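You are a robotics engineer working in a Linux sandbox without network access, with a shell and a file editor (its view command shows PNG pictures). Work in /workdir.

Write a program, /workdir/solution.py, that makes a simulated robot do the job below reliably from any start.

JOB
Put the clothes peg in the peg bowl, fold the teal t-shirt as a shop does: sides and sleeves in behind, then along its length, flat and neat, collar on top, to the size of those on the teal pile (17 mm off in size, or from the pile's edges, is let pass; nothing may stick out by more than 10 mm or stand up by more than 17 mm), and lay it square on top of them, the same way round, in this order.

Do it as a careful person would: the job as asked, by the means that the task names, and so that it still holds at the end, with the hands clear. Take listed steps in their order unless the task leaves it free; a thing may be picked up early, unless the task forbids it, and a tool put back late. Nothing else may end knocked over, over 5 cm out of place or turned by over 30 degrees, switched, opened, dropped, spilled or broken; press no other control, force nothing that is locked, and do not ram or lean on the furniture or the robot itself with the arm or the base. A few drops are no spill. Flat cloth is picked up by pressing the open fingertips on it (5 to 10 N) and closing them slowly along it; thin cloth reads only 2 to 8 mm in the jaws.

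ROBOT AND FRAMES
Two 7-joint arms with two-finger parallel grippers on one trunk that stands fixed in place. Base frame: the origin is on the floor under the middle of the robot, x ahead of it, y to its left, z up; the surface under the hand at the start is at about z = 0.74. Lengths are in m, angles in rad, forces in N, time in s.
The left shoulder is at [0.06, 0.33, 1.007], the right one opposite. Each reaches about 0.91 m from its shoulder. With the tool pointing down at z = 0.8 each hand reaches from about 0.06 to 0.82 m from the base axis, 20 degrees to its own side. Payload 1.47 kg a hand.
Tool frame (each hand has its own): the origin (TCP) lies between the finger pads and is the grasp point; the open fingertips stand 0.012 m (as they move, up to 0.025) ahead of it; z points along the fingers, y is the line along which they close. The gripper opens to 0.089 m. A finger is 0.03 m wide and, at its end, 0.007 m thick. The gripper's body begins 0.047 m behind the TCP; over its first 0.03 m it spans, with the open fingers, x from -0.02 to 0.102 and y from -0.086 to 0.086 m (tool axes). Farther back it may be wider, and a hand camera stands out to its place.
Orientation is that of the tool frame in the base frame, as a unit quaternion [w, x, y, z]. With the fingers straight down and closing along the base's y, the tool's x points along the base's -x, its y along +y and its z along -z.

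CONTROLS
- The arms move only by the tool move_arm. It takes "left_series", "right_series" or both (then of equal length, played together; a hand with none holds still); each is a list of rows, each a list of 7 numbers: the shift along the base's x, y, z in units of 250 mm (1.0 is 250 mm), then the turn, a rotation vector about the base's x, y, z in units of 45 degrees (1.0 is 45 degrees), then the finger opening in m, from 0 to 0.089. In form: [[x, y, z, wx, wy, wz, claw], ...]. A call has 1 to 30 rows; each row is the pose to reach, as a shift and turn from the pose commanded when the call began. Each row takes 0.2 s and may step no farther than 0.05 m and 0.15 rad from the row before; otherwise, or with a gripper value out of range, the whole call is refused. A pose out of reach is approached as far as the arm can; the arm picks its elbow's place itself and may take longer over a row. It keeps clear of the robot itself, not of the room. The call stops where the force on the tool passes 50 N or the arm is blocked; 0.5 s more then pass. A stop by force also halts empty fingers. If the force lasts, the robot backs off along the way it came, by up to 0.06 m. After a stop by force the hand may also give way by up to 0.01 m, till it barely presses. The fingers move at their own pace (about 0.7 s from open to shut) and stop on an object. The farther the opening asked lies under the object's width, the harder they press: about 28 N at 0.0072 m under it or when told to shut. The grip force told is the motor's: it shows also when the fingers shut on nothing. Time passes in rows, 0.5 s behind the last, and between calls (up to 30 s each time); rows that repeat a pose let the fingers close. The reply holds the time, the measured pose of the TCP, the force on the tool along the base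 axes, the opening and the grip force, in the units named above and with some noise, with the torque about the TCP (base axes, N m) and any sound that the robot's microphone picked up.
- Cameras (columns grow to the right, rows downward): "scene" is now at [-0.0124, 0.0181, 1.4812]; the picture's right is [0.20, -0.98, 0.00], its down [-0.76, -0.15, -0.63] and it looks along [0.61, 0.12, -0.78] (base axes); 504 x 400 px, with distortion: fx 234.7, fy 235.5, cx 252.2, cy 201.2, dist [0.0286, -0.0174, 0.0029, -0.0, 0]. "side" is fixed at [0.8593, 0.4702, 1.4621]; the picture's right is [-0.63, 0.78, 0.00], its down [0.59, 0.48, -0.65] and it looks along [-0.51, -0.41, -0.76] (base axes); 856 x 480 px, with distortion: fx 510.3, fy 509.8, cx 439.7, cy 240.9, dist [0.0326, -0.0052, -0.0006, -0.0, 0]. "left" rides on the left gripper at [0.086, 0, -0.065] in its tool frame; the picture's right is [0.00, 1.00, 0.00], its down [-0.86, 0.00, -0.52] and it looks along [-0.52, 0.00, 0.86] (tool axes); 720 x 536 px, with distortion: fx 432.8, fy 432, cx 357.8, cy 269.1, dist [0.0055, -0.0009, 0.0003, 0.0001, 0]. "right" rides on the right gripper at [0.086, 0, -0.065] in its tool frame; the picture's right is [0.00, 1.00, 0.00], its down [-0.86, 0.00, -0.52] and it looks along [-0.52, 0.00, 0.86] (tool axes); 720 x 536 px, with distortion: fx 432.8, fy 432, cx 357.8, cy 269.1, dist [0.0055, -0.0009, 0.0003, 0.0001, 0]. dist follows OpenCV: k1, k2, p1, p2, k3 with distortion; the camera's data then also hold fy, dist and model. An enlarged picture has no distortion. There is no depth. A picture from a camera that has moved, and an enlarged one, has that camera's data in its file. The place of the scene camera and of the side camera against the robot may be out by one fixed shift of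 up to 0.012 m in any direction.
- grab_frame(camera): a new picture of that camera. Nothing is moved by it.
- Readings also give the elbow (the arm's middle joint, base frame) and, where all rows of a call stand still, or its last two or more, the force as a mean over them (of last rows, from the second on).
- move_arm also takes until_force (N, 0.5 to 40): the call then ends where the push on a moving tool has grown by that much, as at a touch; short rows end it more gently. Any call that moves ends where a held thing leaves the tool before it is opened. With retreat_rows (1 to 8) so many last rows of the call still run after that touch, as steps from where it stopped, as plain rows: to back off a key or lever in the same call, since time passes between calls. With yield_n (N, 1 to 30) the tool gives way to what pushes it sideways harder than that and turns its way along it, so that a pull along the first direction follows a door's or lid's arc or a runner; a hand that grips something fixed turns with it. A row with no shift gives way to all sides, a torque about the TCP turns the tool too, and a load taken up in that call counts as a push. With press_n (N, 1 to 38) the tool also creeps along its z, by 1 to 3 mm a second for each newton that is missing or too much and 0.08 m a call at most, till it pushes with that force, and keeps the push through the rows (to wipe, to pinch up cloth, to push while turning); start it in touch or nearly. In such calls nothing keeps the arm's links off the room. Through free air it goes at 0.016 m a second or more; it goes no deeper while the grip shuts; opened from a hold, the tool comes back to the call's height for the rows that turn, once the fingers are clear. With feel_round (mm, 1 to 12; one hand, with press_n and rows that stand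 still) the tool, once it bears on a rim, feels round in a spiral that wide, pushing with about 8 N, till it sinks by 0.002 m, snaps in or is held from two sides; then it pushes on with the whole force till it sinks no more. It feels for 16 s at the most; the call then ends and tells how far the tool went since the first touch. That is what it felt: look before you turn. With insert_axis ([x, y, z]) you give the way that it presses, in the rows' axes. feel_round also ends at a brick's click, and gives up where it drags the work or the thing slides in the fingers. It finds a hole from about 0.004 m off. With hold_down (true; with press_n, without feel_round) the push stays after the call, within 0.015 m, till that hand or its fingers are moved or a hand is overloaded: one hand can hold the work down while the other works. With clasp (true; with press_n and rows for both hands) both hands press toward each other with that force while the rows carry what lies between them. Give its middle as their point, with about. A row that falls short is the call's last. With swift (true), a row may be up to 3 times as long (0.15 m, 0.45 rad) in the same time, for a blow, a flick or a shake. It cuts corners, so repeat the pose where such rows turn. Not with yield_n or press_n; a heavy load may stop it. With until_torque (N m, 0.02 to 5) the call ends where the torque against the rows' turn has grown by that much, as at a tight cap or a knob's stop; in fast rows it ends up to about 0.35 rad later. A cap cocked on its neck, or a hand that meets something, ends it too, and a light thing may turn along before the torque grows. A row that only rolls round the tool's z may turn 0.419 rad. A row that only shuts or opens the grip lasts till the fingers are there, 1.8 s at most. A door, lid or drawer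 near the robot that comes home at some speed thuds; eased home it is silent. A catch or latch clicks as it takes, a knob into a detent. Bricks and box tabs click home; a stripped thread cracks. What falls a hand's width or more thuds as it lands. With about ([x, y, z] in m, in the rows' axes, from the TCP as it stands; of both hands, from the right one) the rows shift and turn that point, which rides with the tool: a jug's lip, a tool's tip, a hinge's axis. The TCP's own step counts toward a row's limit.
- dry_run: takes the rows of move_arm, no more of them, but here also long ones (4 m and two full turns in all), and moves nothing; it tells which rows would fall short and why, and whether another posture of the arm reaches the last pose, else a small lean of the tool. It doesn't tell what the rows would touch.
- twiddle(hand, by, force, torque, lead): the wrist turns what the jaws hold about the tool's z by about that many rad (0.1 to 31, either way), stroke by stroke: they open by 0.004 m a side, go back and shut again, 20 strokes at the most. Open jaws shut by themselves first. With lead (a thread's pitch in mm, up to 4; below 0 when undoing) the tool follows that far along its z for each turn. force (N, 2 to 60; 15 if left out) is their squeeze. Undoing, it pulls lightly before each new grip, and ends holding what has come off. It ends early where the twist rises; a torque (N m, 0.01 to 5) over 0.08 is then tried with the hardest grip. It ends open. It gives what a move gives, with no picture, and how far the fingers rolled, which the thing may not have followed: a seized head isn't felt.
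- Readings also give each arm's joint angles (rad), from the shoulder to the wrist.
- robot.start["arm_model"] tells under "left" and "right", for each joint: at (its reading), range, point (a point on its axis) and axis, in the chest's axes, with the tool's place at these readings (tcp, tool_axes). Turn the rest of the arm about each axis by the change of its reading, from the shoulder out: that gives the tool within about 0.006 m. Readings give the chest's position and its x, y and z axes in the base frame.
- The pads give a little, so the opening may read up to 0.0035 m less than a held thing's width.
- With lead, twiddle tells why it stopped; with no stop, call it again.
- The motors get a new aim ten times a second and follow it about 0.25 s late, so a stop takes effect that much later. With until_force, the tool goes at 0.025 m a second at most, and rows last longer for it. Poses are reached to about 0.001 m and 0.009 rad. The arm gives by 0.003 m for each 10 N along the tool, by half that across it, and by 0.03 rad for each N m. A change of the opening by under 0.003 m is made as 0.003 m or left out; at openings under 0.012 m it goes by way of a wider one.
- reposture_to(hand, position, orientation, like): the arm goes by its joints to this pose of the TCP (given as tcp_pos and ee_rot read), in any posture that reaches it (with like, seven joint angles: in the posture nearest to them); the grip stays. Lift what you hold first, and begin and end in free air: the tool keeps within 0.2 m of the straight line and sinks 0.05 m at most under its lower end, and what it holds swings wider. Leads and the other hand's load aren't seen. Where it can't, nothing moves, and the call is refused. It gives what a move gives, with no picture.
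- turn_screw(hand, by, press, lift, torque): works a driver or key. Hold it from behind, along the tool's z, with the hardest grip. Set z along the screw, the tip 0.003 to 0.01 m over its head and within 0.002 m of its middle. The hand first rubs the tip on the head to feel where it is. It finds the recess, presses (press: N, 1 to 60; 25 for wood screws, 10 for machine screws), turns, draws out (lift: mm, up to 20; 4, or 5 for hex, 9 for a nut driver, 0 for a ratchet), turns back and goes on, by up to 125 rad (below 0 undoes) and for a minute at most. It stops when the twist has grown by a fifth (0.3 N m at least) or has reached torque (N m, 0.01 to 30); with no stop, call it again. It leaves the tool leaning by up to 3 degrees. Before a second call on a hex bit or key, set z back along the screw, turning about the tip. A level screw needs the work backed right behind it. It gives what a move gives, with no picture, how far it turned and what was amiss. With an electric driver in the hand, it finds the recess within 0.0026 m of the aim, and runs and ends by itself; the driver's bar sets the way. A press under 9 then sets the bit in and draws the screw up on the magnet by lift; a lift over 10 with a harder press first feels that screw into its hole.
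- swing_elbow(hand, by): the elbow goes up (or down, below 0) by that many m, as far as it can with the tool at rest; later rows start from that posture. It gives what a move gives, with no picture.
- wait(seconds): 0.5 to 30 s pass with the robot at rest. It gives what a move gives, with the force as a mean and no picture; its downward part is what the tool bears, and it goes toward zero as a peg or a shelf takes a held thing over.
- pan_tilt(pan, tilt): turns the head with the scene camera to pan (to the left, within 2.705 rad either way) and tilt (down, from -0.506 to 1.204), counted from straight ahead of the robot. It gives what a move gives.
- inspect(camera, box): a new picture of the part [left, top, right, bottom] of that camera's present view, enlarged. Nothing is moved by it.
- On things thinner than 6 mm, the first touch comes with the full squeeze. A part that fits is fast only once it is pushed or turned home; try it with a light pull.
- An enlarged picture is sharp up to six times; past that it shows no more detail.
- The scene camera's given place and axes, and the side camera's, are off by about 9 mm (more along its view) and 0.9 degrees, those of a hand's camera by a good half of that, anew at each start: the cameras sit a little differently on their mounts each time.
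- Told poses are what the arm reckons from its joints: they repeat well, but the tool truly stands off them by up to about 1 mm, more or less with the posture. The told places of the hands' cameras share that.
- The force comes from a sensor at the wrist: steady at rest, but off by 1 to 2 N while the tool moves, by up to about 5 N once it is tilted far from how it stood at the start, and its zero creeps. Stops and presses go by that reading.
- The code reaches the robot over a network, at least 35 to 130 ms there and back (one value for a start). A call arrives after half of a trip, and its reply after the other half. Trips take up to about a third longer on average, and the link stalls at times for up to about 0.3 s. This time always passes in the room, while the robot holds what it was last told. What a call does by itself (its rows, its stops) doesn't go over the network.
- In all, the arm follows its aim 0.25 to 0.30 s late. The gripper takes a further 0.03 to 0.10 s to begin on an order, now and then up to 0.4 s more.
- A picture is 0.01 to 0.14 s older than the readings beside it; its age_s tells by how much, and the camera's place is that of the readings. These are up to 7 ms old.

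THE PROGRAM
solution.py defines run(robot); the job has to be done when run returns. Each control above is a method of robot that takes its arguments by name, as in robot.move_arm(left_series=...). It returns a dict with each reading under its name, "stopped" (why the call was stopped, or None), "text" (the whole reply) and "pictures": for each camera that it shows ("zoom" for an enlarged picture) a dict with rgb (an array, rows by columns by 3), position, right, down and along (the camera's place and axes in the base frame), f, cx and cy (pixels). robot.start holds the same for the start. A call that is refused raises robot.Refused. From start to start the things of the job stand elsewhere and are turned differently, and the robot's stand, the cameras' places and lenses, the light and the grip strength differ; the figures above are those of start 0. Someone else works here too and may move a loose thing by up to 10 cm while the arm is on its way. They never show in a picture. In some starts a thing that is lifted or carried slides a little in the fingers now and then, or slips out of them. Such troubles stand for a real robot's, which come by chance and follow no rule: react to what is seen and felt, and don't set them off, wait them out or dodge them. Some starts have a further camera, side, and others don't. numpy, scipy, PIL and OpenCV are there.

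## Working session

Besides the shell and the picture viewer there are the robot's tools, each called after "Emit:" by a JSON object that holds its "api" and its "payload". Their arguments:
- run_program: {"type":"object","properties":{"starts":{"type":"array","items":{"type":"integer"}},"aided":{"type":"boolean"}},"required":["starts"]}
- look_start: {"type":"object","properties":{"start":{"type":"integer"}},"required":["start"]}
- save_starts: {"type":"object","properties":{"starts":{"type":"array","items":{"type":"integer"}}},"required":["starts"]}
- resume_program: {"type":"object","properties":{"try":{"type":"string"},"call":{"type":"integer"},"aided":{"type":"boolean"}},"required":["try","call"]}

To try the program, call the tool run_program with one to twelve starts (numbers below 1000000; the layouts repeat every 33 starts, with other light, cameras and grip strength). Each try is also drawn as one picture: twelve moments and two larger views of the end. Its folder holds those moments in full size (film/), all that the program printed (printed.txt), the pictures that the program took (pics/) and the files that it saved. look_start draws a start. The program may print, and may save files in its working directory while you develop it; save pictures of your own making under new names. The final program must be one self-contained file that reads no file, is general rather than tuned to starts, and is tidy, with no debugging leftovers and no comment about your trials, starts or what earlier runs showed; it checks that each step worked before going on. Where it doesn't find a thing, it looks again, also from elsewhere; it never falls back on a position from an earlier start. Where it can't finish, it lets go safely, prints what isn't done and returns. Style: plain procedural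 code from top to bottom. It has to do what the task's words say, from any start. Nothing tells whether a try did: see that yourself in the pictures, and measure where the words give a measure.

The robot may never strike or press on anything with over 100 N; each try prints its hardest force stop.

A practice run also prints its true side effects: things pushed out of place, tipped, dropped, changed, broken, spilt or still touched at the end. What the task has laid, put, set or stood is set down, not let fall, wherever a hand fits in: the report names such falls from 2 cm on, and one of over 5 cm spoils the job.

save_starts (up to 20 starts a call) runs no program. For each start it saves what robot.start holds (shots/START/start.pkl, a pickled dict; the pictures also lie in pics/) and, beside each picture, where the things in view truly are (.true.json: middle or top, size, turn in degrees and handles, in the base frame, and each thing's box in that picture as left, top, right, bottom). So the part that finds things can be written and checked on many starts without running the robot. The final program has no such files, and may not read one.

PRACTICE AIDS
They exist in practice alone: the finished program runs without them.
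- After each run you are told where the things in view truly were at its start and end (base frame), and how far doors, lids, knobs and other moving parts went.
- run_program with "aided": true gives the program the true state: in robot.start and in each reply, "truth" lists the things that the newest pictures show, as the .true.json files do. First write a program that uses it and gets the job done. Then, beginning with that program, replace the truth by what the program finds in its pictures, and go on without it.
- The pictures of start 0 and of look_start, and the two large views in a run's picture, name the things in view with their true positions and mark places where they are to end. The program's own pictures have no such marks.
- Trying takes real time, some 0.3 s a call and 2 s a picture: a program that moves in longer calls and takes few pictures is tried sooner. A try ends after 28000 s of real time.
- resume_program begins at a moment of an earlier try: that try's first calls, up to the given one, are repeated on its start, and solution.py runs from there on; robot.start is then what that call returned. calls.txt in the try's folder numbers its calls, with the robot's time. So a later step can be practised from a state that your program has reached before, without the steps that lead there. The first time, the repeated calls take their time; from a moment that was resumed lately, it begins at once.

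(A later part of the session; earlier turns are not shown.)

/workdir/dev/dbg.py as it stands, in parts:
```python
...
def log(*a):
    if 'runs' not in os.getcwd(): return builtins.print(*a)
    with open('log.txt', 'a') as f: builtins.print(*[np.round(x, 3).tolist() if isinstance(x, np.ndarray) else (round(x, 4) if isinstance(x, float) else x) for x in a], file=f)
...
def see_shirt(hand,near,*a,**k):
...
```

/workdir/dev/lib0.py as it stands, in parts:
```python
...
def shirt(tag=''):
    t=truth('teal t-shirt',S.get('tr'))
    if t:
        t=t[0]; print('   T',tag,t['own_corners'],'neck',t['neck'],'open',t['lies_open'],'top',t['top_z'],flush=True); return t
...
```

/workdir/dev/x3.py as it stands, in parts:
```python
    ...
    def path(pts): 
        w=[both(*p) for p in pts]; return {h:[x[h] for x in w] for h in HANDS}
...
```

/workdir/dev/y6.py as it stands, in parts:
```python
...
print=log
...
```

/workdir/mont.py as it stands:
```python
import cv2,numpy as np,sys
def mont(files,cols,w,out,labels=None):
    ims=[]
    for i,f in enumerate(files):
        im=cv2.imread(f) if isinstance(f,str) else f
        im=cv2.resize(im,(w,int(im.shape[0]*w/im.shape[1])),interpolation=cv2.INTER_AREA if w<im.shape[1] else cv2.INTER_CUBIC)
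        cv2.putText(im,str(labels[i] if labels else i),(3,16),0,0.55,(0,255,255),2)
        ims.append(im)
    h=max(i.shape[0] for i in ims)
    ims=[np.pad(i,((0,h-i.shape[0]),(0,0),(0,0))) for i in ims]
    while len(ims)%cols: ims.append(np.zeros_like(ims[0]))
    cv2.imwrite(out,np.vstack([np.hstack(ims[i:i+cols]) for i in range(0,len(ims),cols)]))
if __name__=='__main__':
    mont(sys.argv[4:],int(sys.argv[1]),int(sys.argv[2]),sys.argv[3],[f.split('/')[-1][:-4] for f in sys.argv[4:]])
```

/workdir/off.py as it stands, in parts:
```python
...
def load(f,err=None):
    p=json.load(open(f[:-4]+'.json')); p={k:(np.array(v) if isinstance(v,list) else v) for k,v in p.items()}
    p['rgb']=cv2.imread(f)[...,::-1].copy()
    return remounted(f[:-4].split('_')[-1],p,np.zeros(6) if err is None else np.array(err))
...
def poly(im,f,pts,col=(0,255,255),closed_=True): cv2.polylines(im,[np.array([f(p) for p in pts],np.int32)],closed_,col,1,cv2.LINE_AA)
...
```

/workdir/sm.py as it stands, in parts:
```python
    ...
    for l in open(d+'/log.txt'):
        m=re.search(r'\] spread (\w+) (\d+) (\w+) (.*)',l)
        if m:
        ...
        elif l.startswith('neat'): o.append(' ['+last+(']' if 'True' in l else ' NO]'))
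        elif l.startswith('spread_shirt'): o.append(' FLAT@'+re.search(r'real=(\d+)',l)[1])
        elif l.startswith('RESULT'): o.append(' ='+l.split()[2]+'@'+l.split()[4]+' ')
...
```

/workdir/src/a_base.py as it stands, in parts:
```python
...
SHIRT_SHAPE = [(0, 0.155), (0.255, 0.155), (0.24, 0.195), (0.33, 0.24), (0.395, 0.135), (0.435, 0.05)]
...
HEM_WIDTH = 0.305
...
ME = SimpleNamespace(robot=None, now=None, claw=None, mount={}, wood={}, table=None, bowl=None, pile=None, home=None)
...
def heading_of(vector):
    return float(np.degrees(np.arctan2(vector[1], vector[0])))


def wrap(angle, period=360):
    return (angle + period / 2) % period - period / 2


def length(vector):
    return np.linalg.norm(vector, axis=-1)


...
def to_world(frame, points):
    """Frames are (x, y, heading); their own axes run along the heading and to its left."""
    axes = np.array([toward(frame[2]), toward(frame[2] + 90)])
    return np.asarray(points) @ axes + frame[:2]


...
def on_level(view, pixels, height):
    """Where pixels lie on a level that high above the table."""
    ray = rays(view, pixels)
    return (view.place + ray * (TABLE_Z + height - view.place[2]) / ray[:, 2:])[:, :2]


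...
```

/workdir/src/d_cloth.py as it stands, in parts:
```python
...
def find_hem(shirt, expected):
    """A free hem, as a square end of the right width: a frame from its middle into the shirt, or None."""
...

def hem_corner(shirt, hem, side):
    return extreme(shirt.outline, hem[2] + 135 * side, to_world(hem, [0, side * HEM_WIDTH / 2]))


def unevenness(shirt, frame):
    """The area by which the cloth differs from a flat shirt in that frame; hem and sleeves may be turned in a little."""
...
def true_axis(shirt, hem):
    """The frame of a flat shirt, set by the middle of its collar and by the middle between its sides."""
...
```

```bash
cd /workdir; python3 sm.py 059; for s in $(ls -d runs/059_start* | sed 's/.*start//'); do echo -n "$s: "; grep -E "^END [ab]" runs/059_start$s/log.txt | sed 's/.*top/top/' | cut -c1-12 | tr '\n' ' '; echo; done; grep -E "over|print|END|RESULT" runs/059_start163/log.txt | cut -c1-330
```

```text
103 -seH(0,28) FLAT@669 [421x183/90] [220x184/87] =True@2083 -seeeseeH(190,53)Hs Not done: the shirt could not be spread flat
132 -seeH(5,52)H(0,32) FLAT@1359 [422x174/92] [207x176/86] =True@3102 -seH(59,57)H(39,55)H(18,62)seeH(5,42)H(0,28) FLAT@5448 =True@6473 
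133 P-PseH(1,36) FLAT@993 [438x162/94] [219x171/89]P =True@2617 -seeeHseeH(UP 0,60)s Not done: the shirt could not be spread flatP
140 P-se?!endsseeH(0,60)H(0,27) FLAT@2022 [429x160/91] [210x164/93] =True@3471 P
141 P-seeH(136,63)H(169,56)H(162,53)seeH(0,23) FLAT@2781 [433x175/90] [227x188/84] =True@4132 P
144 -PseeH(1,35) FLAT@968 [440x166/89] [223x187/84]P =True@2573 -seeHseeHse Not done: the shirt could not be spread flatP
147 -seeH(19,16) FLAT@977 [433x210/76 NO]-se?eHseeH(UP 18,84)se Not done: the shirt could not be spread flat
150 -seH(0,19) FLAT@710 [439x173/91] [222x180/87] =True@2245 -se?eeseeHse?!ends Not done: the shirt could not be spread flat
154 P-seH(4,49)H(0,45) FLAT@1044 [436x180/88] [221x185/83]P =True@2813 P-seeeseeese Not done: the shirt could not be spread flatP
157 P-se?!endsseH(0,38)H(0,41) FLAT@1749 [426x175/89] [212x183/84]P =True@3434 P
161 -seH(0,32) FLAT@545 [413x178/90] [196x179/89] =True@2089 -see?!endsseH(193,42)HseH(UP 9,72) Not done: the shirt could not be spread flat
163 -seeH(4,62)?H(0,44) FLAT@1122 [437x165/92] [215x169/87] =False@2606 -seeeH(UP 0,52)seeH(4,47)H(0,35) FLAT@4921 =False@5734 
103: top 0.813 pi 
132: top 0.82 pil top 0.818 pi 
133: top 0.816 pi 
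140: top 0.815 pi 
141: top 0.817 pi 
144: top 0.821 pi 
147: 
150: top 0.82 pil 
154: top 0.827 pi 
157: top 0.822 pi 
161: top 0.82 pil 
163: top 0.817 pi top 0.819 pi 
  [550] print [-0.065, -0.002] [-0.015, 0.032]
print_on_pile t=549.5 real=2064 True
  [627] over [0.008, 0.007, 0.005, 0.001, -0.003] [-0.003, 0.001, 0.005, 0.005, -0.001] [-0.001, 0.002, 0.003, 0.003, -0.001] [0.012, 0.009, 0.008, 0.012, 0.004]
END ov corners [[-98, -82], [125, -55], [98, 84], [-100, 66]] own [[87, 31], [56, -49], [5, -27], [46, 40]] neck [117, -3] top 0.815 pile ([2, 0], -119.0)
  [650] over [0.0, 0.001, 0.001, -0.0, -0.005] [-0.002, 0.004, 0.008, 0.008, 0.002] [-0.002, 0.002, 0.004, 0.004, 0.001] [0.011, 0.008, 0.011, 0.014, 0.002]
END ov corners [[-100, -83], [124, -61], [100, 76], [-90, 74]] own [[89, 25], [56, -51], [5, -29], [47, 36]] neck [117, -8] top 0.815 pile ([1, -3], -120.0)
  [663] over [-0.005, -0.006, -0.002, -0.001, -0.004] [-0.001, 0.003, 0.003, 0.0, 0.002] [-0.001, 0.003, 0.004, 0.004, 0.001] [0.01, 0.006, 0.011, 0.014, 0.002]
END ov corners [[-99, -83], [122, -62], [100, 76], [-90, 74]] own [[89, 25], [56, -51], [5, -29], [47, 36]] neck [116, -8] top 0.817 pile ([1, -3], -120.0)
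END a corners [[-99, -83], [122, -62], [100, 76], [-90, 74]] own [[89, 25], [56, -51], [5, -29], [47, 36]] neck [116, -8] top 0.817 pile ([1, -3], -120.0)
RESULT 1 False real 2606
  [1486] print [-0.068, -0.006] [-0.017, 0.025]
print_on_pile t=1485.6 real=5428 True
  [1562] over [0.003, 0.002, 0.002, 0.001, -0.001] [-0.006, -0.004, -0.003, -0.001, -0.001] [0.003, 0.005, 0.005, 0.005, -0.001] [0.01, 0.009, 0.004, 0.007, -0.0]
END ov corners [[-101, -84], [124, -50], [92, 83], [-108, 63]] own [[86, 43], [77, -28], [29, 7], [0, 8]] neck [114, 2] top 0.819 pile ([2, 0], -120.0)
END b corners [[-101, -84], [124, -50], [92, 83], [-108, 63]] own [[86, 43], [77, -28], [29, 7], [0, 8]] neck [114, 2] top 0.819 pile ([2, 0], -120.0)
RESULT 2 False real 5734
```

```bash
cd /workdir; grep -n -B6 -A3 '!!' runs/059_start150/log.txt | cut -c1-260 | head -60; cat hm.py
```

```text
68-lay_by_ends t=682.6 real=2775 [0.34, 0.37, -10.0]
69-  [695] hem None 0.022
70-  [695] spread ends 1 False None
71-  pinch l [0.571, 0.336] 168 -> [0.557, 0.34, 0.743] F 3.8 w 0.0024
72-  pinch r [0.288, 0.159] 44 -> [0.32, 0.191, 0.747] F 6.1 w 0.0045
73-pull_taut t=722.4 real=2918 0.37
74:[2977s sim 730.1] !! move_arm stopped in row 2 (left hand): the force on the tool passed i l [0.373, 0.557, 0.752] F[-0.4, 0.2, 2.5] w0.0297 | r [0.31, 0.188, 0.752] F[0.4, 0.8, -0.3] w0.0297 ['stops so far: 1, the hardest at 50 N', 'stopped in row 2 (left 
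75-lay_by_ends t=730.1 real=2977 [0.34, 0.37, -10.0]
76-  [744] hem None 0.022
77-  [744] spread ends 2 False None
--
113-pull_taut t=1084.0 real=4367 0.46
114-lay_by_ends t=1092.9 real=4409 [0.34, 0.37, -10.0]
115-  [1106] hem None 0.022
116-  [1106] spread ends 1 False None
117-  pinch r [0.579, 0.223] 150 -> [0.572, 0.238, 0.747] F 4.5 w 0.0024
118-  pinch l [0.392, 0.601] -61 -> [0.4, 0.588, 0.746] F 4.9 w 0.0024
119:[4550s sim 1138.9] !! move_arm stopped in row 1 (left hand): the held thing left the tool;  l [0.564, 0.537, 1.11] F[0.4, 0.2, 0.1] w0.0 | r [0.494, 0.137, 1.11] F[-0.2, 0.0, -0.6] w0.0027 ['stops so far: 1, the hardest at 50 N', 'stopped in row 1 (left ha
120-pull_taut t=1146.0 real=4575 0.525
121-SLIPPED in lay_by_ends l[0.386, 0.628, 0.749] w0.0 r[0.295, 0.112, 0.748] w0.0027
122-trail t=1175.2 real=4694 [0.39, 0.48, -75.0]
"""hm.py run px cols [tags] [starts]: stereo height maps in the pile's frame"""
from off import *
def heights(views,frame,cell=0.001,r=0.14,hs=np.arange(-0.016,0.112,0.002),win=7):
    g=np.arange(r,-r,-cell); U,V=np.meshgrid(g,g,indexing='ij'); xy=to_world(frame,np.stack([U,V],-1))
    G=[]
    for v in views:
        a=np.log(v.rgb.astype(np.float32).mean(2)+8); a=cv2.GaussianBlur(a,(0,0),0.9)-cv2.GaussianBlur(a,(0,0),6)
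        a=a/(np.sqrt(cv2.GaussianBlur(a*a,(0,0),6))+0.004); G.append(a)
    C=[]
    for h in hs:
        W=np.array([cv2.remap(a,project(v,at(xy,h)).astype(np.float32),None,cv2.INTER_LINEAR) for v,a in zip(views,G)])
        C.append(cv2.GaussianBlur((W.sum(0)**2-(W**2).sum(0))/(len(W)*(len(W)-1)),(0,0),win*0.001/cell*0.6))
    C=np.array(C); return hs[C.argmax(0)],C.max(0)
if __name__=='__main__':
  ims=[]; px=int(sys.argv[2]); tags=sys.argv[4] if len(sys.argv)>4 else 'a'
  for d in sorted(glob.glob(f'runs/{sys.argv[1]}_start*'),key=lambda d:int(d.split('start')[1])):
    s=d.split('start')[1]
    if len(sys.argv)>5 and s not in sys.argv[5].split(','): continue
    for tag in tags:
        if not os.path.exists(d+f'/end{tag}.pkl'): continue
        E=pickle.load(open(d+f'/end{tag}.pkl','rb')); H,C=heights(E['views'],E['pile'].frame); t=np.ones(H.shape,bool); t[10:-10,25:-25]=0; t[-60:]=0; t&=(C>0.15)&(H<0.015); z0=np.median(H[t]); H=cv2.medianBlur(np.float32(H-E.get('lift',0.042)-z0),5)
        core=H[140-95:140+100,140-78:140+78]; print(s+tag,'pct 10/50/90/99',np.round(np.percentile(core,[10,50,90,99])*1000),'z0',round(z0*1000),'true',round(1000*(E['truth']['top_z']-0.74-E['lift'])) if 'truth' in E else '')
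        im=cv2.resize(cv2.applyColorMap(np.uint8(np.clip(H/0.05,0,1)*255),cv2.COLORMAP_TURBO),(px,px))
        k=px/280; cv2.rectangle(im,(int(48*k),int(28*k)),(int(232*k),int(252*k)),(255,255,255),1); cv2.putText(im,s+tag,(3,18),0,0.6,(255,255,255),2); ims.append(im)
  bar=cv2.resize(cv2.applyColorMap(np.uint8(np.linspace(255,0,px))[:,None],cv2.COLORMAP_TURBO),(px,px))
  for k in range(0,51,10): cv2.putText(bar,str(k),(5,int(np.clip(px-k/50*px+5,14,px-2))),0,0.6,(255,255,255),2)
  ims.append(bar); c=int(sys.argv[3]); ims+=[ims[0]*0]*(-len(ims)%c)
  cv2.imwrite('v/a.png',np.vstack([np.hstack(ims[i:i+c]) for i in range(0,len(ims),c)]))
```

```bash
cd /workdir; timeout 560 python3 hm.py 059 280 5 a 2>&1 | tail -14
```

```text
103a pct 10/50/90/99 [12. 18. 24. 28.] z0 -4 true 31
132a pct 10/50/90/99 [14. 26. 38. 58.] z0 0 true 38
133a pct 10/50/90/99 [18. 30. 36. 40.] z0 -2 true 34
140a pct 10/50/90/99 [16. 22. 28. 36.] z0 -8 true 33
141a pct 10/50/90/99 [14. 22. 28. 56.] z0 -2 true 35
144a pct 10/50/90/99 [18. 28. 34. 48.] z0 0 true 39
150a pct 10/50/90/99 [16. 22. 28. 38.] z0 2 true 38
154a pct 10/50/90/99 [10. 24. 38. 46.] z0 -12 true 45
157a pct 10/50/90/99 [ 8. 22. 28. 38.] z0 -4 true 40
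161a pct 10/50/90/99 [14. 24. 30. 44.] z0 -2 true 38
163a pct 10/50/90/99 [16. 22. 28. 36.] z0 -4 true 35
```

View /workdir/v/a.png

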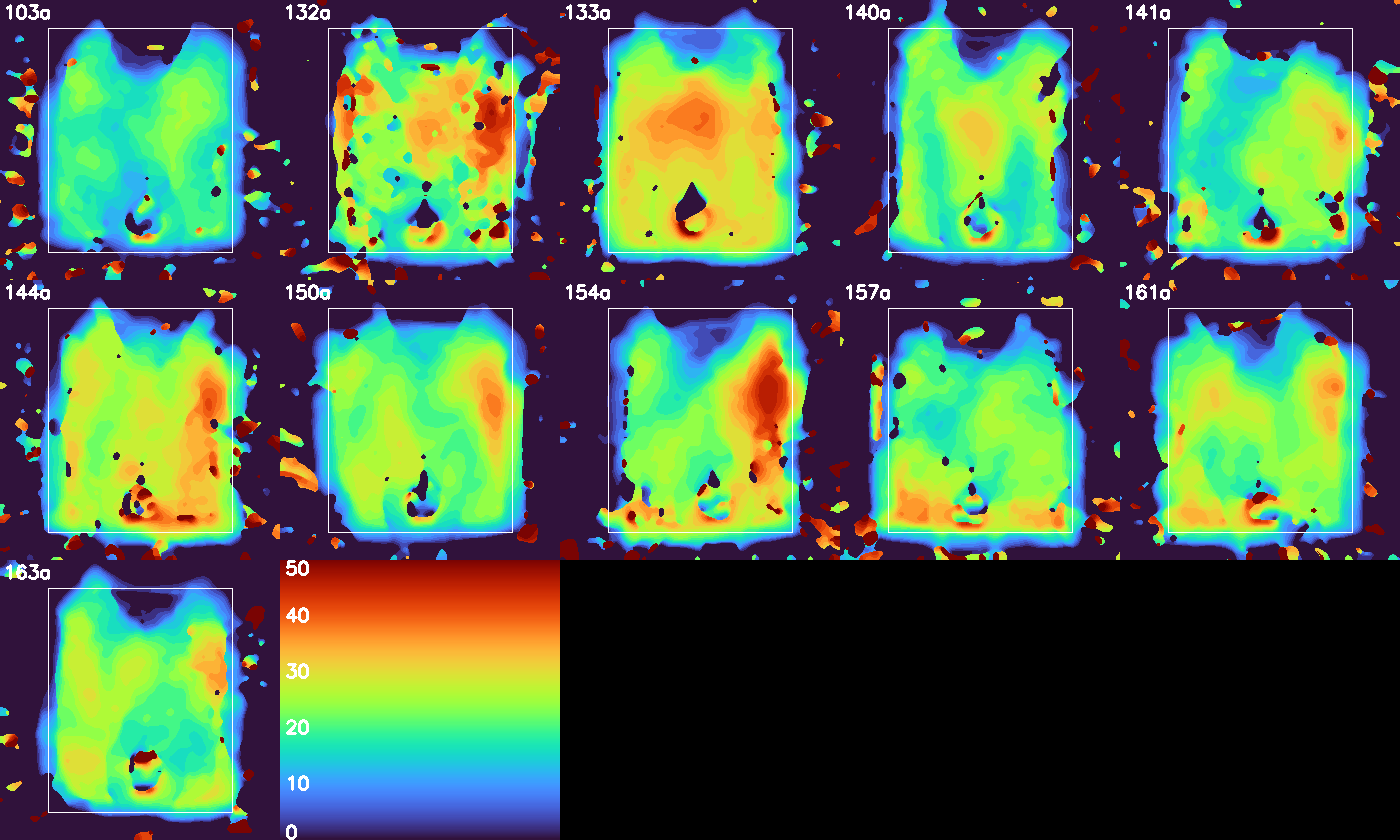

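```bash
cd /workdir; cat seq.py off.py; ls runs/059_start147 runs/059_start147/pics | head -60; for s in 103 132 133 140 141 144 150 154 157 161; do echo -n "$s "; grep -E "\] over" runs/059_start$s/log.txt | head -1 | cut -d' ' -f5- | sed 's/0\.0*//g'; done
```

```text
"""seq.py run px starts [from end count]: rows of the last spreading pictures"""
import cv2,glob,sys,numpy as np
rows=[]; px=int(sys.argv[2]); n=int(sys.argv[4]) if len(sys.argv)>4 else 11
for s in sys.argv[3].split(','):
    s,_,a=s.partition(':'); fs=sorted(glob.glob(f'/workdir/runs/{sys.argv[1]}_start{s}/see*.jpg')); fs=fs[int(a)-1:int(a)-1+n] if a else fs[-n:]
    ims=[cv2.resize(cv2.imread(f),(px,px),interpolation=cv2.INTER_AREA) for f in fs]; ims+=[ims[0]*0]*(n-len(ims))
    cv2.putText(ims[0],s,(3,18),0,0.6,(0,255,255),2); rows+=ims
c=int(sys.argv[5]) if len(sys.argv)>5 else n; rows+=[rows[0]*0]*(-len(rows)%c)
cv2.imwrite('/workdir/v/a.png',np.vstack([np.hstack(rows[i:i+c]) for i in range(0,len(rows),c)]))
"""offline helpers: from off import *"""
import glob,json,sys,pickle,os
for _f in sorted(glob.glob('/workdir/src/*.py')): exec(compile(open(_f).read(),_f,'exec'))
from mont import mont
def load(f,err=None):
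    p=json.load(open(f[:-4]+'.json')); p={k:(np.array(v) if isinstance(v,list) else v) for k,v in p.items()}
    p['rgb']=cv2.imread(f)[...,::-1].copy()
    return remounted(f[:-4].split('_')[-1],p,np.zeros(6) if err is None else np.array(err))
def rect(view,c,r,px=500,h=0.0,gain=1.3,grid=0.05):
    res=2*r/px; s=-np.arange(-r,r,res)[:px]
    X,Y=np.meshgrid(c[0]+s,c[1]+s,indexing='ij')
    uv=project(view,np.stack([X,Y,np.full_like(X,0.74+h)],-1)).astype(np.float32)
    im=cv2.remap(view.rgb[...,::-1].copy(),uv,None,cv2.INTER_CUBIC); im=(255*(im/255.)**(1/gain)).astype(np.uint8)
    f=lambda p:(int(round((c[1]+r-p[1])/res)),int(round((c[0]+r-p[0])/res)))
    if grid:
        for x in np.arange(np.ceil((c[0]-r)/grid)*grid,c[0]+r,grid):
            cv2.putText(im,f'{x:.2f}',(0,f((x,0))[1]+4),0,0.35,(0,0,160),1)
            for y in np.arange(np.ceil((c[1]-r)/grid)*grid,c[1]+r,grid): cv2.circle(im,f((x,y)),1,(0,0,255),-1)
        for y in np.arange(np.ceil((c[1]-r)/grid)*grid,c[1]+r,grid): cv2.putText(im,f'{y:.2f}'.replace('0.','.'),(f((0,y))[0]-10,px-4),0,0.35,(0,0,160),1)
    return im,f
def poly(im,f,pts,col=(0,255,255),closed_=True): cv2.polylines(im,[np.array([f(p) for p in pts],np.int32)],closed_,col,1,cv2.LINE_AA)
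def dbox(im,f,b,col=(0,255,255)): poly(im,f,to_world(b.frame,np.array([[1,1],[1,-1],[-1,-1],[-1,1]])*b.size/2),col)
def true_of(s):
    th={}
    for f in glob.glob(f'/workdir/shots/{s%33}/pics/*.true.json')+glob.glob(f'/workdir/shots/{s%33+33}/pics/*.true.json'):
        for t in json.load(open(f))['things']: th[t['name']+(' low' if t['name'].startswith('folded') and t['centre'][2]<0.76 else '')]=t
    return th
def note(*a): print(*a)
runs/059_start147:
calls.txt
film
film.png
lay.pkl
log.txt
pics
printed.txt
see01.jpg
see02.jpg
see03.jpg
see04.jpg
see05.jpg
see06.jpg
see07.jpg
see08.jpg
see09.jpg
see10.jpg
see11.jpg
see12.jpg
see13.jpg
see14.jpg
see15.jpg
see16.jpg
see17.jpg
see18.jpg
see19.jpg
see20.jpg
see21.jpg
solution.py

runs/059_start147/pics:
000_left.json
000_left.png
000_right.json
000_right.png
000_scene.json
000_scene.png
000_side.json
000_side.png
005_scene.json
005_scene.png
009_right.json
009_right.png
011_right.json
011_right.png
014_right.json
014_right.png
016_right.json
016_right.png
022_left.json
022_left.png
024_left.json
024_left.png
027_left.json
027_left.png
029_left.json
029_left.png
033_right.json
033_right.png
103 [, 2, 2, 1, -1] [4, 5, 6, 6, 4] [2, 4, 5, 5, -1] [3, 2, -, 6, -1]
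132 [-6, -2, -2, -3, -4] [2, 7, 9, 9, 1] [, 2, 4, 4, 1] [2, 2, -1, 5, -5]
133 [-3, -1, -1, -3, -4] [-7, -4, -4, -5, -4] [1, 3, 3, 1, -] [9, 9, 2, 6, -]
140 [-3, -3, -2, -2, -3] [-6, -5, -2, -1, -] [4, 6, 7, 6, 3] [2, -1, 2, 5, -4]
141 [-3, -2, -1, -1, -2] [2, 3, 7, 8, -2] [2, 2, 7, 6, 3] [, -1, , 5, -4]
144 [-3, -4, -4, -5, -4] [-5, -7, 5, 8, -2] [3, 4, 9, 7, 5] [-2, -4, -3, 2, -1]
150 [7, 7, 4, -, -4] [1, 5, 8, 1, 1] [5, 6, 5, 3, -2] [2, 2, -, 5, -5]
154 [1, -, -1, -1, -3] [2, 9, 18, 18, 5] [9, 13, 13, 11, 4] [4, -2, , 4, -5]
157 [-, 3, 6, 7, 4] [3, -1, -1, -3, -2] [12, 12, 14, 14, 13] [2, 2, -2, 4, -3]
161 [8, 1, 9, 6, 1] [-, -1, 1, 6, 3] [1, 11, 8, 8, 2] [1, 1, -2, 4, -5]
```

```bash
cd /workdir; cat > flats.py <<'E'
"""flats.py run px starts n: the accepted flat picture and the n after it"""
import cv2,glob,sys,re,numpy as np
px=int(sys.argv[2]); rows=[]; offs=[int(x) for x in sys.argv[4].split(',')]
for s in sys.argv[3].split(','):
    d=f'/workdir/runs/{sys.argv[1]}_start{s}'; k=0
    for l in open(d+'/log.txt'):
        if re.search(r'\] spread ',l): k+=1
        if l.startswith('spread_shirt'): break
    for o in offs:
        im=cv2.resize(cv2.imread(f'{d}/see{k+o:02d}.jpg'),(px,px),interpolation=cv2.INTER_AREA); cv2.putText(im,s,(3,18),0,0.6,(0,255,255),2); rows.append(im)
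c=int(sys.argv[5]); rows+=[rows[0]*0]*(-len(rows)%c)
cv2.imwrite('/workdir/v/a.png',np.vstack([np.hstack(rows[i:i+c]) for i in range(0,len(rows),c)]))
E
python3 flats.py 059 260 103,133,154,157,147,150,144,161 0,2,5 6
```

```text
(no output)
```

View /workdir/v/a.png

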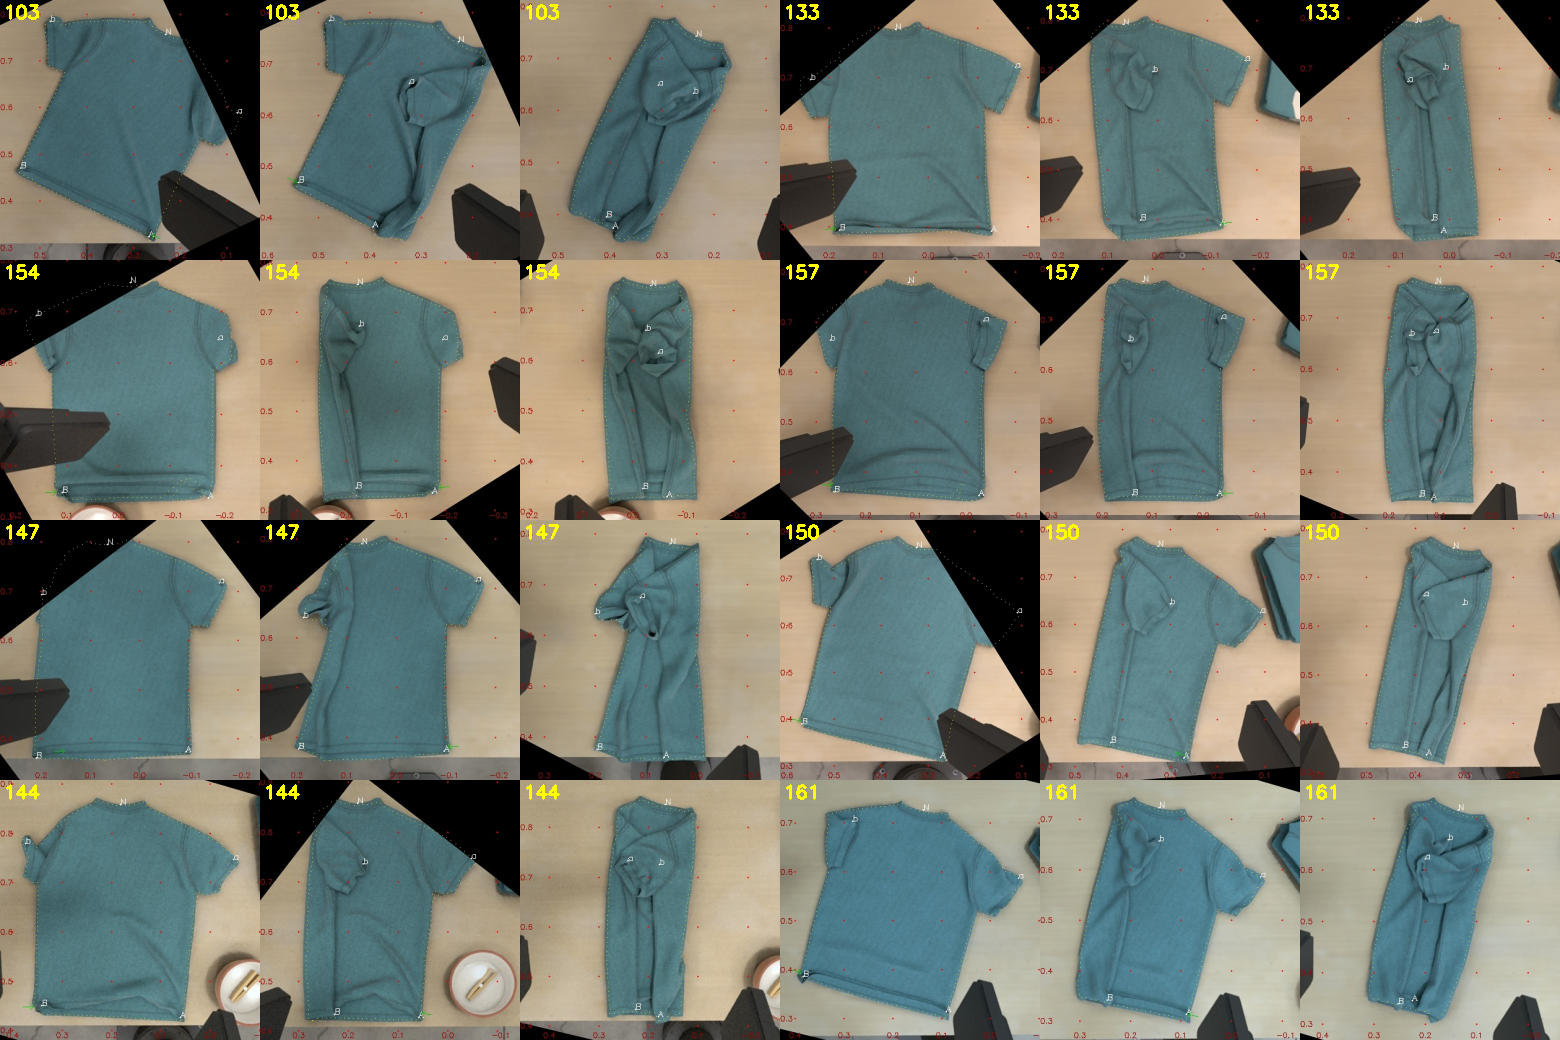

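```bash
cd /workdir; sed -n '1,3p;300,304p' runs/059_start154/calls.txt | cut -c1-400; ls runs/059_start154/pics | tail -5; grep -E "side|pinch" runs/059_start147/log.txt | sed -n '8,16p' | cut -c1-200; for s in 103 132 133 140 141 144 150 154 157 161 163; do echo -n "$s "; grep -E "\] side" runs/059_start$s/log.txt | head -2 | cut -d' ' -f5-7 | tr '\n' ' '; echo; done
```

```text
1 3.5 s reposture_to
2 7.1 s reposture_to
3 8.1 s pan_tilt
300 567.8 s grab_frame
301 570.4 s reposture_to
302 571.8 s move_arm
303 573.4 s move_arm
304 575.4 s move_arm
809_left.png
818_left.json
818_left.png
826_left.json
826_left.png
  pinch r [0.666, -0.151] -224 -> [0.658, -0.143, 0.743] F 3.8 w 0.0023
  pinch l [0.663, 0.13] -134 -> [0.654, 0.121, 0.744] F 4.5 w 0.002
  pinch l [0.375, 0.152] -88 -> [0.376, 0.135, 0.743] F 5.7 w 0.0035
  pinch l [0.644, 0.201] -88 -> [0.646, 0.185, 0.745] F 4.8 w 0.0023
  [340] side 1 [0.282, 0.141] [0.0, 0.0] [0.143, 0.121, 0.097, 0.08, 0.12, 0.065]
fold_side t=339.6 real=1087 [[-0.013, 0.082], [-0.011, 0.081], [-0.011, 0.079], [-0.011, 0.078], [-0.011, 0.076], [-0.011, 0.075], [-0.011, 0.073], [-0.011, 0.072], [-0.011, 0.07], [-0.012, 0.069], [-
  pinch r [0.381, -0.105] 92 -> [0.381, -0.086, 0.743] F 4.6 w 0.0032
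  pinch l [0.655, -0.138] 92 -> [0.665, -0.122, 0.747] F 4.6 w 0.0023
  [379] side -1 [0.313, -0.229] [-0.012, -0.012] [0.065, 0.064, 0.061, 0.064, 0.068, 0.068]
103 -1 [0.307, -0.222] 1 [0.313, 0.229] 
132 -1 [0.315, -0.212] 1 [0.31, 0.212] 
133 1 [0.323, 0.203] -1 [0.312, -0.234] 
140 1 [0.287, 0.194] -1 [0.323, -0.202] 
141 1 [0.32, 0.198] -1 [0.314, -0.236] 
144 1 [0.327, 0.189] -1 [0.313, -0.238] 
150 1 [0.323, 0.205] -1 [0.312, -0.23] 
154 1 [0.326, 0.19] -1 [0.282, -0.205] 
157 1 [0.327, 0.179] -1 [0.325, -0.183] 
161 1 [0.323, 0.175] -1 [0.308, -0.221] 
163 -1 [0.325, -0.19] 1 [0.285, 0.194] 
```

```bash
cd /workdir; cat t17.py; ls runs/059_start150/pics/*.png | sed 's/.*pics.//; s/.png//' | tr '\n' ' '; grep -n "spread " runs/059_start150/log.txt | cut -c1-80
```

```text
from off import *
ims=[]
for n,B,M,U,V,own in pickle.load(open('flat2.pkl','rb')):
    D=cv2.GaussianBlur(B,(0,0),1.3)-cv2.GaussianBlur(B,(0,0),6); core=(ndimage.distance_transform_edt(M)>9)&(U<0.25)
    e=np.sqrt(np.mean(D[core]**2)); e2=np.sqrt(np.mean(D[core&(U>0.075)]**2))
    ims.append((e,n,B,M,own,e2))
o=[]
for e,n,B,M,own,e2 in sorted(ims,key=lambda t:t[0]):
    im=np.uint8(np.clip(150+(B-np.median(B[M]))*260,0,255))*M; im=cv2.cvtColor(cv2.resize(im,(240,230),interpolation=cv2.INTER_AREA),cv2.COLOR_GRAY2BGR)
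    cv2.putText(im,f'{n} {e*1000:.0f} {e2*1000:.0f}',(45,80),0,0.55,(0,0,255),2); cv2.putText(im,f'{own[0,0]*1000:.0f} {own[1,0]*1000:.0f}',(90,105),0,0.5,(255,0,0),2); o.append(im)
o+=[o[0]*0]*(-len(o)%6)
cv2.imwrite('v/a.png',np.vstack([np.hstack(o[i:i+6]) for i in range(0,len(o),6)]))
000_left 000_right 000_scene 000_side 005_scene 008_right 011_right 013_right 016_right 021_left 023_left 026_left 028_left 032_right 035_scene 037_left 040_left 047_left 056_left 058_left 062_scene 064_left 079_scene 082_left 114_scene 117_left 119_left 121_left 155_scene 158_left 160_left 170_left 181_left 191_left 201_left 203_left 212_left 229_left 239_left 241_left 260_left 313_left 315_left 317_left 319_left 327_left 329_left 331_left 333_left 339_left 342_left 344_left 346_left 348_left 350_left 352_left 354_left 368_scene 371_left 373_left 384_scene 387_left 389_left 414_scene 417_left 419_left 440_scene 443_left 445_left 467_scene 470_left 480_scene 483_left 485_left 513_scene 516_left 518_left 545_scene 548_left 550_left 585_scene 588_left 590_left 600_scene 603_left 605_left 631_scene 634_left 636_left 4:  [80] spread None 0 False None
7:  [113] spread string 1 False None
13:  [174] spread ends 1 False None
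21:  [240] spread hem 1 False [0.0, 0.019]
61:  [608] spread None 0 False None
64:  [642] spread string 1 False None
70:  [695] spread ends 1 False None
77:  [744] spread ends 2 False None
83:  [793] spread ends 3 False None
86:  [825] spread string 4 False None
92:  [883] spread ends 1 False None
99:  [945] spread ends 2 False None
107:  [1020] spread hem 1 False None
110:  [1051] spread string 2 False None
116:  [1106] spread ends 1 False None
123:Not done: the shirt could not be spread flat
```

```bash
cd /workdir; cat > t18.py <<'E'
from off import *
import re
def note(*a): pass
out=[]
for d in sorted(glob.glob('runs/059_start*')+glob.glob('runs/058_start*')):
    if not os.path.exists(d+'/lay.pkl'): continue
    L=pickle.load(open(d+'/lay.pkl','rb'))
    for k,v in L.items(): setattr(ME,k,v)
    calls=[l.split() for l in open(d+'/calls.txt')]; tm={int(c[0]):float(c[1]) for c in calls}
    pics=sorted(glob.glob(d+'/pics/*.png')); num=lambda f:int(os.path.basename(f).split('_')[0])
    laid=None
    for l in open(d+'/log.txt'):
        if l.startswith('PILE'): ME.pile.frame=np.array(eval(re.search(r'\[.*?\]',l)[0]))
        if l.startswith(('lay_by_ends','trail')): laid=eval(re.search(r'\[.*?\]',l)[0])
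        m=re.search(r'\[(\d+)\] spread (\w+) (\d+) (\w+) (.*)',l)
        if not m or m[2] not in('ends','hem'): continue
        t=float(m[1]); fs=[f for f in pics if num(f)>0 and tm.get(num(f),1e9)<=t+0.6]
        k=max(i for i,f in enumerate(fs) if 'scene' in f); fs=fs[k+1:]
        vs=[load(f,ME.mount.get(f[:-4].split('_')[-1])) for f in fs]
        if not vs: continue
        v=vs[0]; near=on_level(v,[v.lens[:2,2]],0)[0]
        it=iter(vs+[vs[-1]]*4); look=lambda *a:next(it)
        c=see_shirt('left',near)
        if c is None: continue
        i,j=np.nonzero(c.cloth); sl=(slice(max(i.min()-100,0),i.max()+100),slice(max(j.min()-100,0),j.max()+100))
        out.append(dict(name=d[5:8]+'_'+d.split('start')[1],t=t,last=m[2],rep=int(m[3]),res=m[5],laid=laid,o=c.xy[sl][0,0],cloth=np.packbits(c.cloth[sl]),white=np.packbits(c.white[sl]),shape=c.cloth[sl].shape,bright=np.float16(c.bright[sl]),outline=c.outline))
    print(d,len(out),flush=True)
pickle.dump(out,open('states.pkl','wb'))
E
timeout 570 python3 t18.py 2>&1 | tail -3; ls -la states.pkl
```

```text
    except ME.robot.Refused:
           ^^^^^^^^^^^^^^^^
AttributeError: 'NoneType' object has no attribute 'Refused'ls: cannot access 'states.pkl': No such file or directory
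```

```bash
cd /workdir; sed -i 's/^import re$/import re,off/; s/look=lambda \*a:next(it)/off.look=lambda *a:next(it)/' t18.py; timeout 570 python3 t18.py 2>&1 | tail -3; ls -la states.pkl
```

```text
runs/059_start157 108
runs/059_start161 117
runs/059_start163 128
-rw-r--r-- 1 agent agent 57758033 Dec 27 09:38 states.pkl
```

```bash
cd /workdir; cat > t19.py <<'E'
from off import *
import off
off.note=lambda *a:None
def chart(s):
    n=s['shape']; un=lambda a:np.unpackbits(a)[:n[0]*n[1]].reshape(n)>0
    xy=np.stack(np.meshgrid(np.arange(n[0]),np.arange(n[1]),indexing='ij'),-1)*0.0015+s['o']
    c=SimpleNamespace(xy=xy,cell=0.0015,cloth=un(s['cloth']),white=un(s['white']),bright=np.float32(s['bright']),outline=s['outline']); c.points=xy[c.cloth]; return c
def draw(c,px=200,r=0.33):
    m=(c.points.max(0)+c.points.min(0))/2; res=2*r/px; g=-np.arange(-r,r,res)[:px]
    X,Y=np.meshgrid(m[0]+g,m[1]+g,indexing='ij'); uv=np.float32((np.dstack([Y,X])-c.xy[0,0][::-1])/c.cell)
    B=np.clip(140+(c.bright-np.median(c.bright[c.cloth]))*200,30,255)*c.cloth
    im=cv2.cvtColor(np.uint8(cv2.remap(cv2.GaussianBlur(np.float32(B),(0,0),1),uv,None,cv2.INTER_LINEAR)),cv2.COLOR_GRAY2BGR)
    return im,lambda p:(int(round((m[1]+r-p[1])/res)),int(round((m[0]+r-p[0])/res)))
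S=pickle.load(open('states.pkl','rb'))
if __name__=='__main__':
  R=[]
  for s in S:
    c=chart(s); fits=[]
    for e in range(0,360,40):
        h=find_hem(c,e)
        if h is not None: fr=true_axis(c,h); fits.append((unevenness(c,fr),fr,h))
    b=min(fits,key=lambda f:f[0]) if fits else (1,None,None); R.append(b)
  pickle.dump(R,open('fits.pkl','wb'))
  ims=[]
  for s,(u,fr,h) in sorted(zip(S,R),key=lambda t:t[1][0]):
    if s['last']=='hem' and u<0.002: continue
    im,f=draw(chart(s),165)
    if fr is not None and u<0.012: poly(im,f,to_world(fr,SHIRT_SHAPE+[(a,-b) for a,b in SHIRT_SHAPE[::-1]]),(0,0,255))
    cv2.putText(im,f"{s['name'][4:]} {s['last'][0]} {u*1e4:.0f}",(2,12),0,0.42,(0,255,255),1); ims.append(im)
  print(len(ims)); ims=ims[:60]; ims+=[ims[0]*0]*(-len(ims)%10)
  cv2.imwrite('v/a.png',np.vstack([np.hstack(ims[i:i+10]) for i in range(0,len(ims),10)]))
E
timeout 570 python3 t19.py 2>&1 | tail -3
```

```text
125
```

View /workdir/v/a.png

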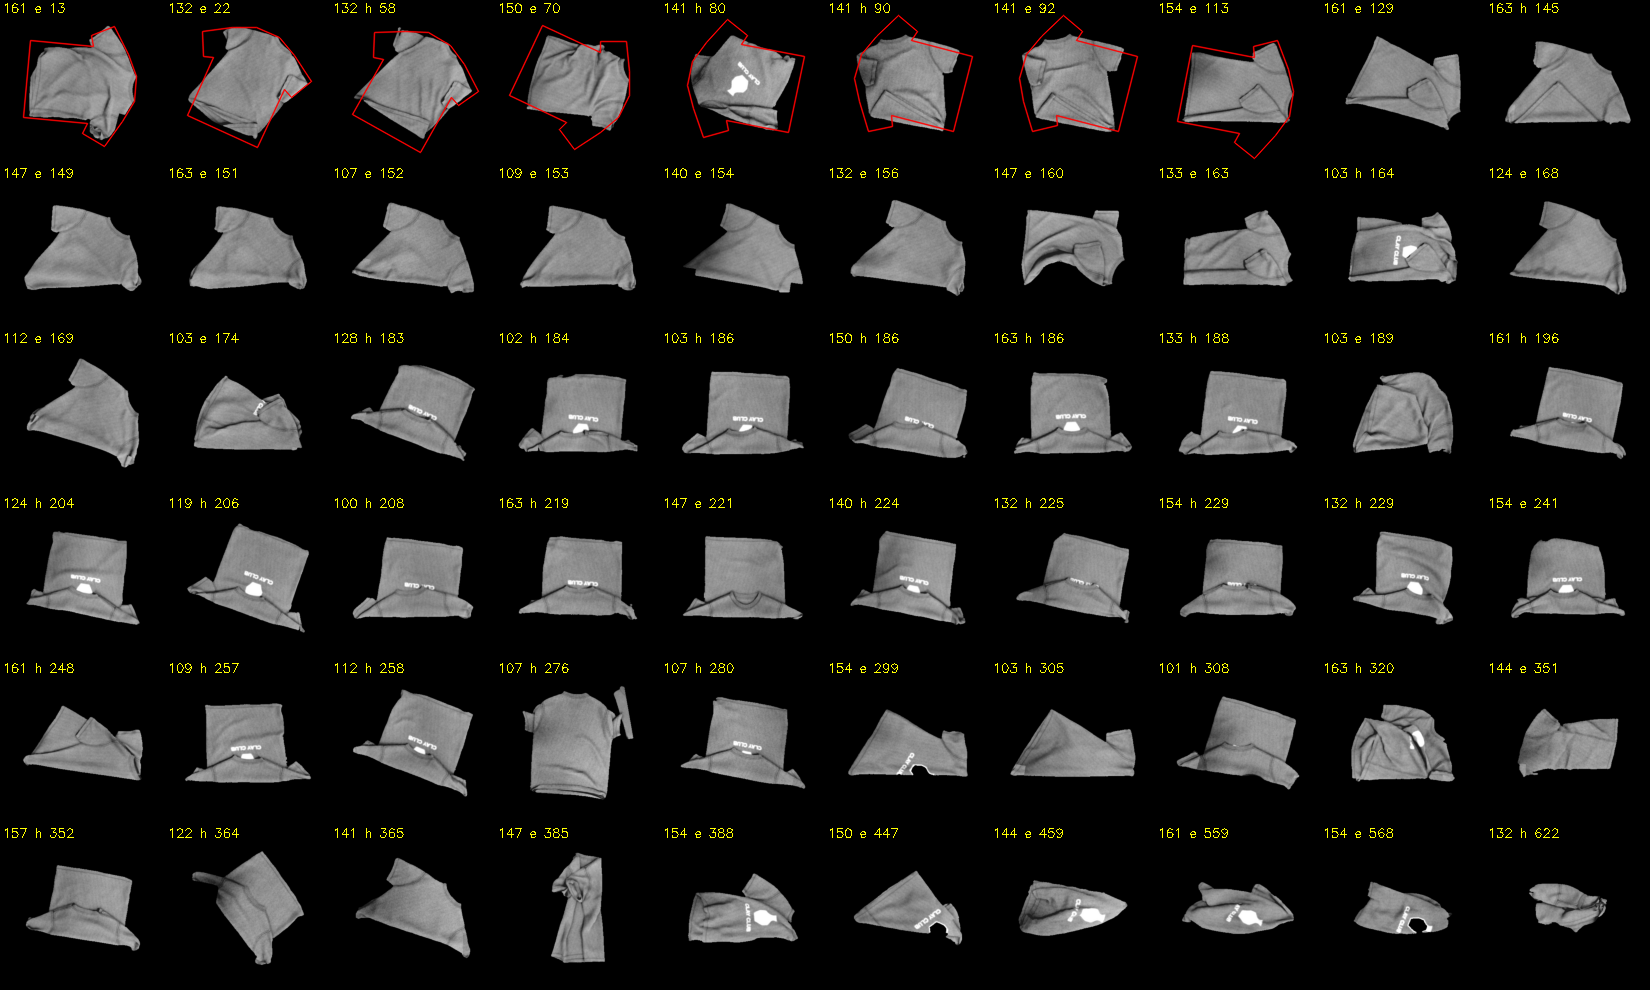

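```bash
cd /workdir; python3 seq.py 059 150 144,150,154,147,161,141:1 11 11
```

```text
(no output)
```

View /workdir/v/a.png

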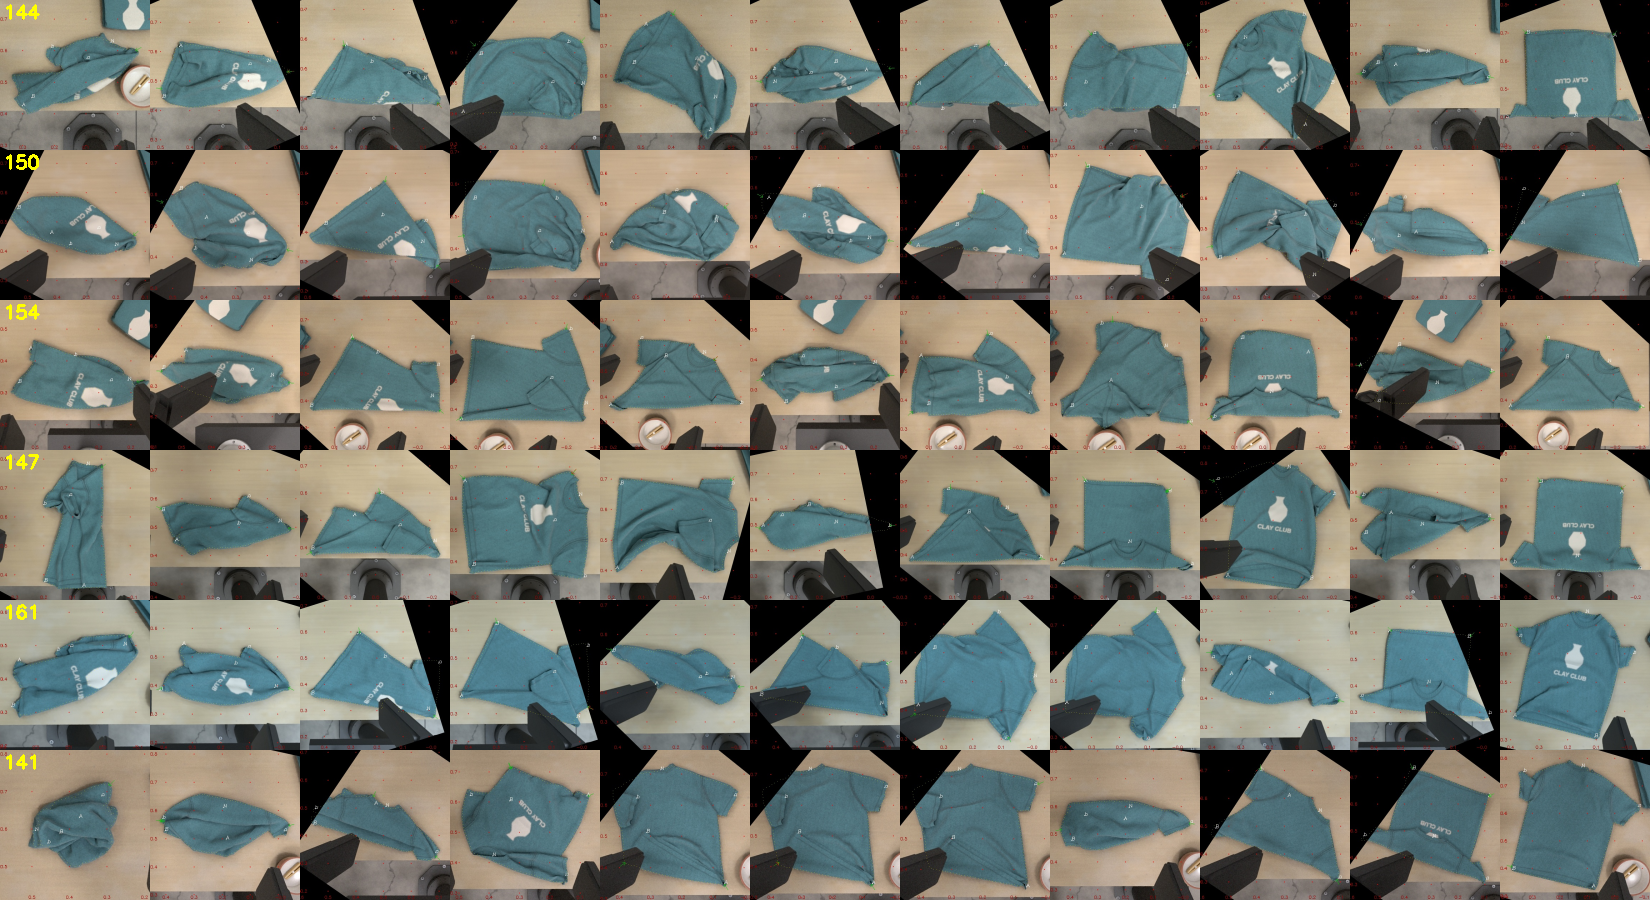

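```bash
cd /workdir; cp -r src src_059
python3 - <<'E'
import re
p='src/d_cloth.py'; s=open(p).read()
s=s.replace('''def hem_corner(shirt, hem, side):''','''def slanted_hem(shirt, heading):
    """The hem as a straight edge of the right length between two corners, lying aslant to a heading, or None."""
    corners = cv2.approxPolyDP(np.float32(shirt.outline * 1000), 13, True)[:, 0] / 1000
    corners = corners[::1 if cv2.contourArea(np.float32(corners), True) > 0 else -1]
    edges = np.roll(corners, -1, 0) - corners
    headings = np.array([heading_of(edge) for edge in edges])
    bends = wrap(headings - np.roll(headings, 1))
    misfits = np.abs(length(edges) - HEM_WIDTH + 0.005) + (np.minimum(bends, np.roll(bends, -1)) < 40)
    misfits += np.abs(wrap(headings + 90 - heading)) < 60
    best = misfits.argmin()
    return np.array([*(corners[best] + edges[best] / 2), wrap(headings[best] + 90)]) if misfits[best] < 0.035 else None


def hem_corner(shirt, hem, side):''')
open(p,'w').write(s)
E
cat > t20.py <<'E'
from t19 import *
ims=[]
for s in S:
    c=chart(s); a=c.cloth.sum()*c.cell**2
    if a<0.06 or a>0.125: continue
    if find_hem(c,180) is not None and s['last']=='hem': continue
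    im,f=draw(c,150); h=slanted_hem(c,0)
    if h is not None:
        poly(im,f,[hem_corner(c,h,1),to_world(h,[0.03,0]),hem_corner(c,h,-1)],(0,0,255))
    cv2.putText(im,f"{s['name'][4:]} {a*1000:.0f}",(2,12),0,0.42,(0,255,255),1); ims.append(im)
print(len(ims)); ims=ims[:66]; ims+=[ims[0]*0]*(-len(ims)%11)
cv2.imwrite('v/a.png',np.vstack([np.hstack(ims[i:i+11]) for i in range(0,len(ims),11)]))
E
python3 t20.py
```

```text
65
```

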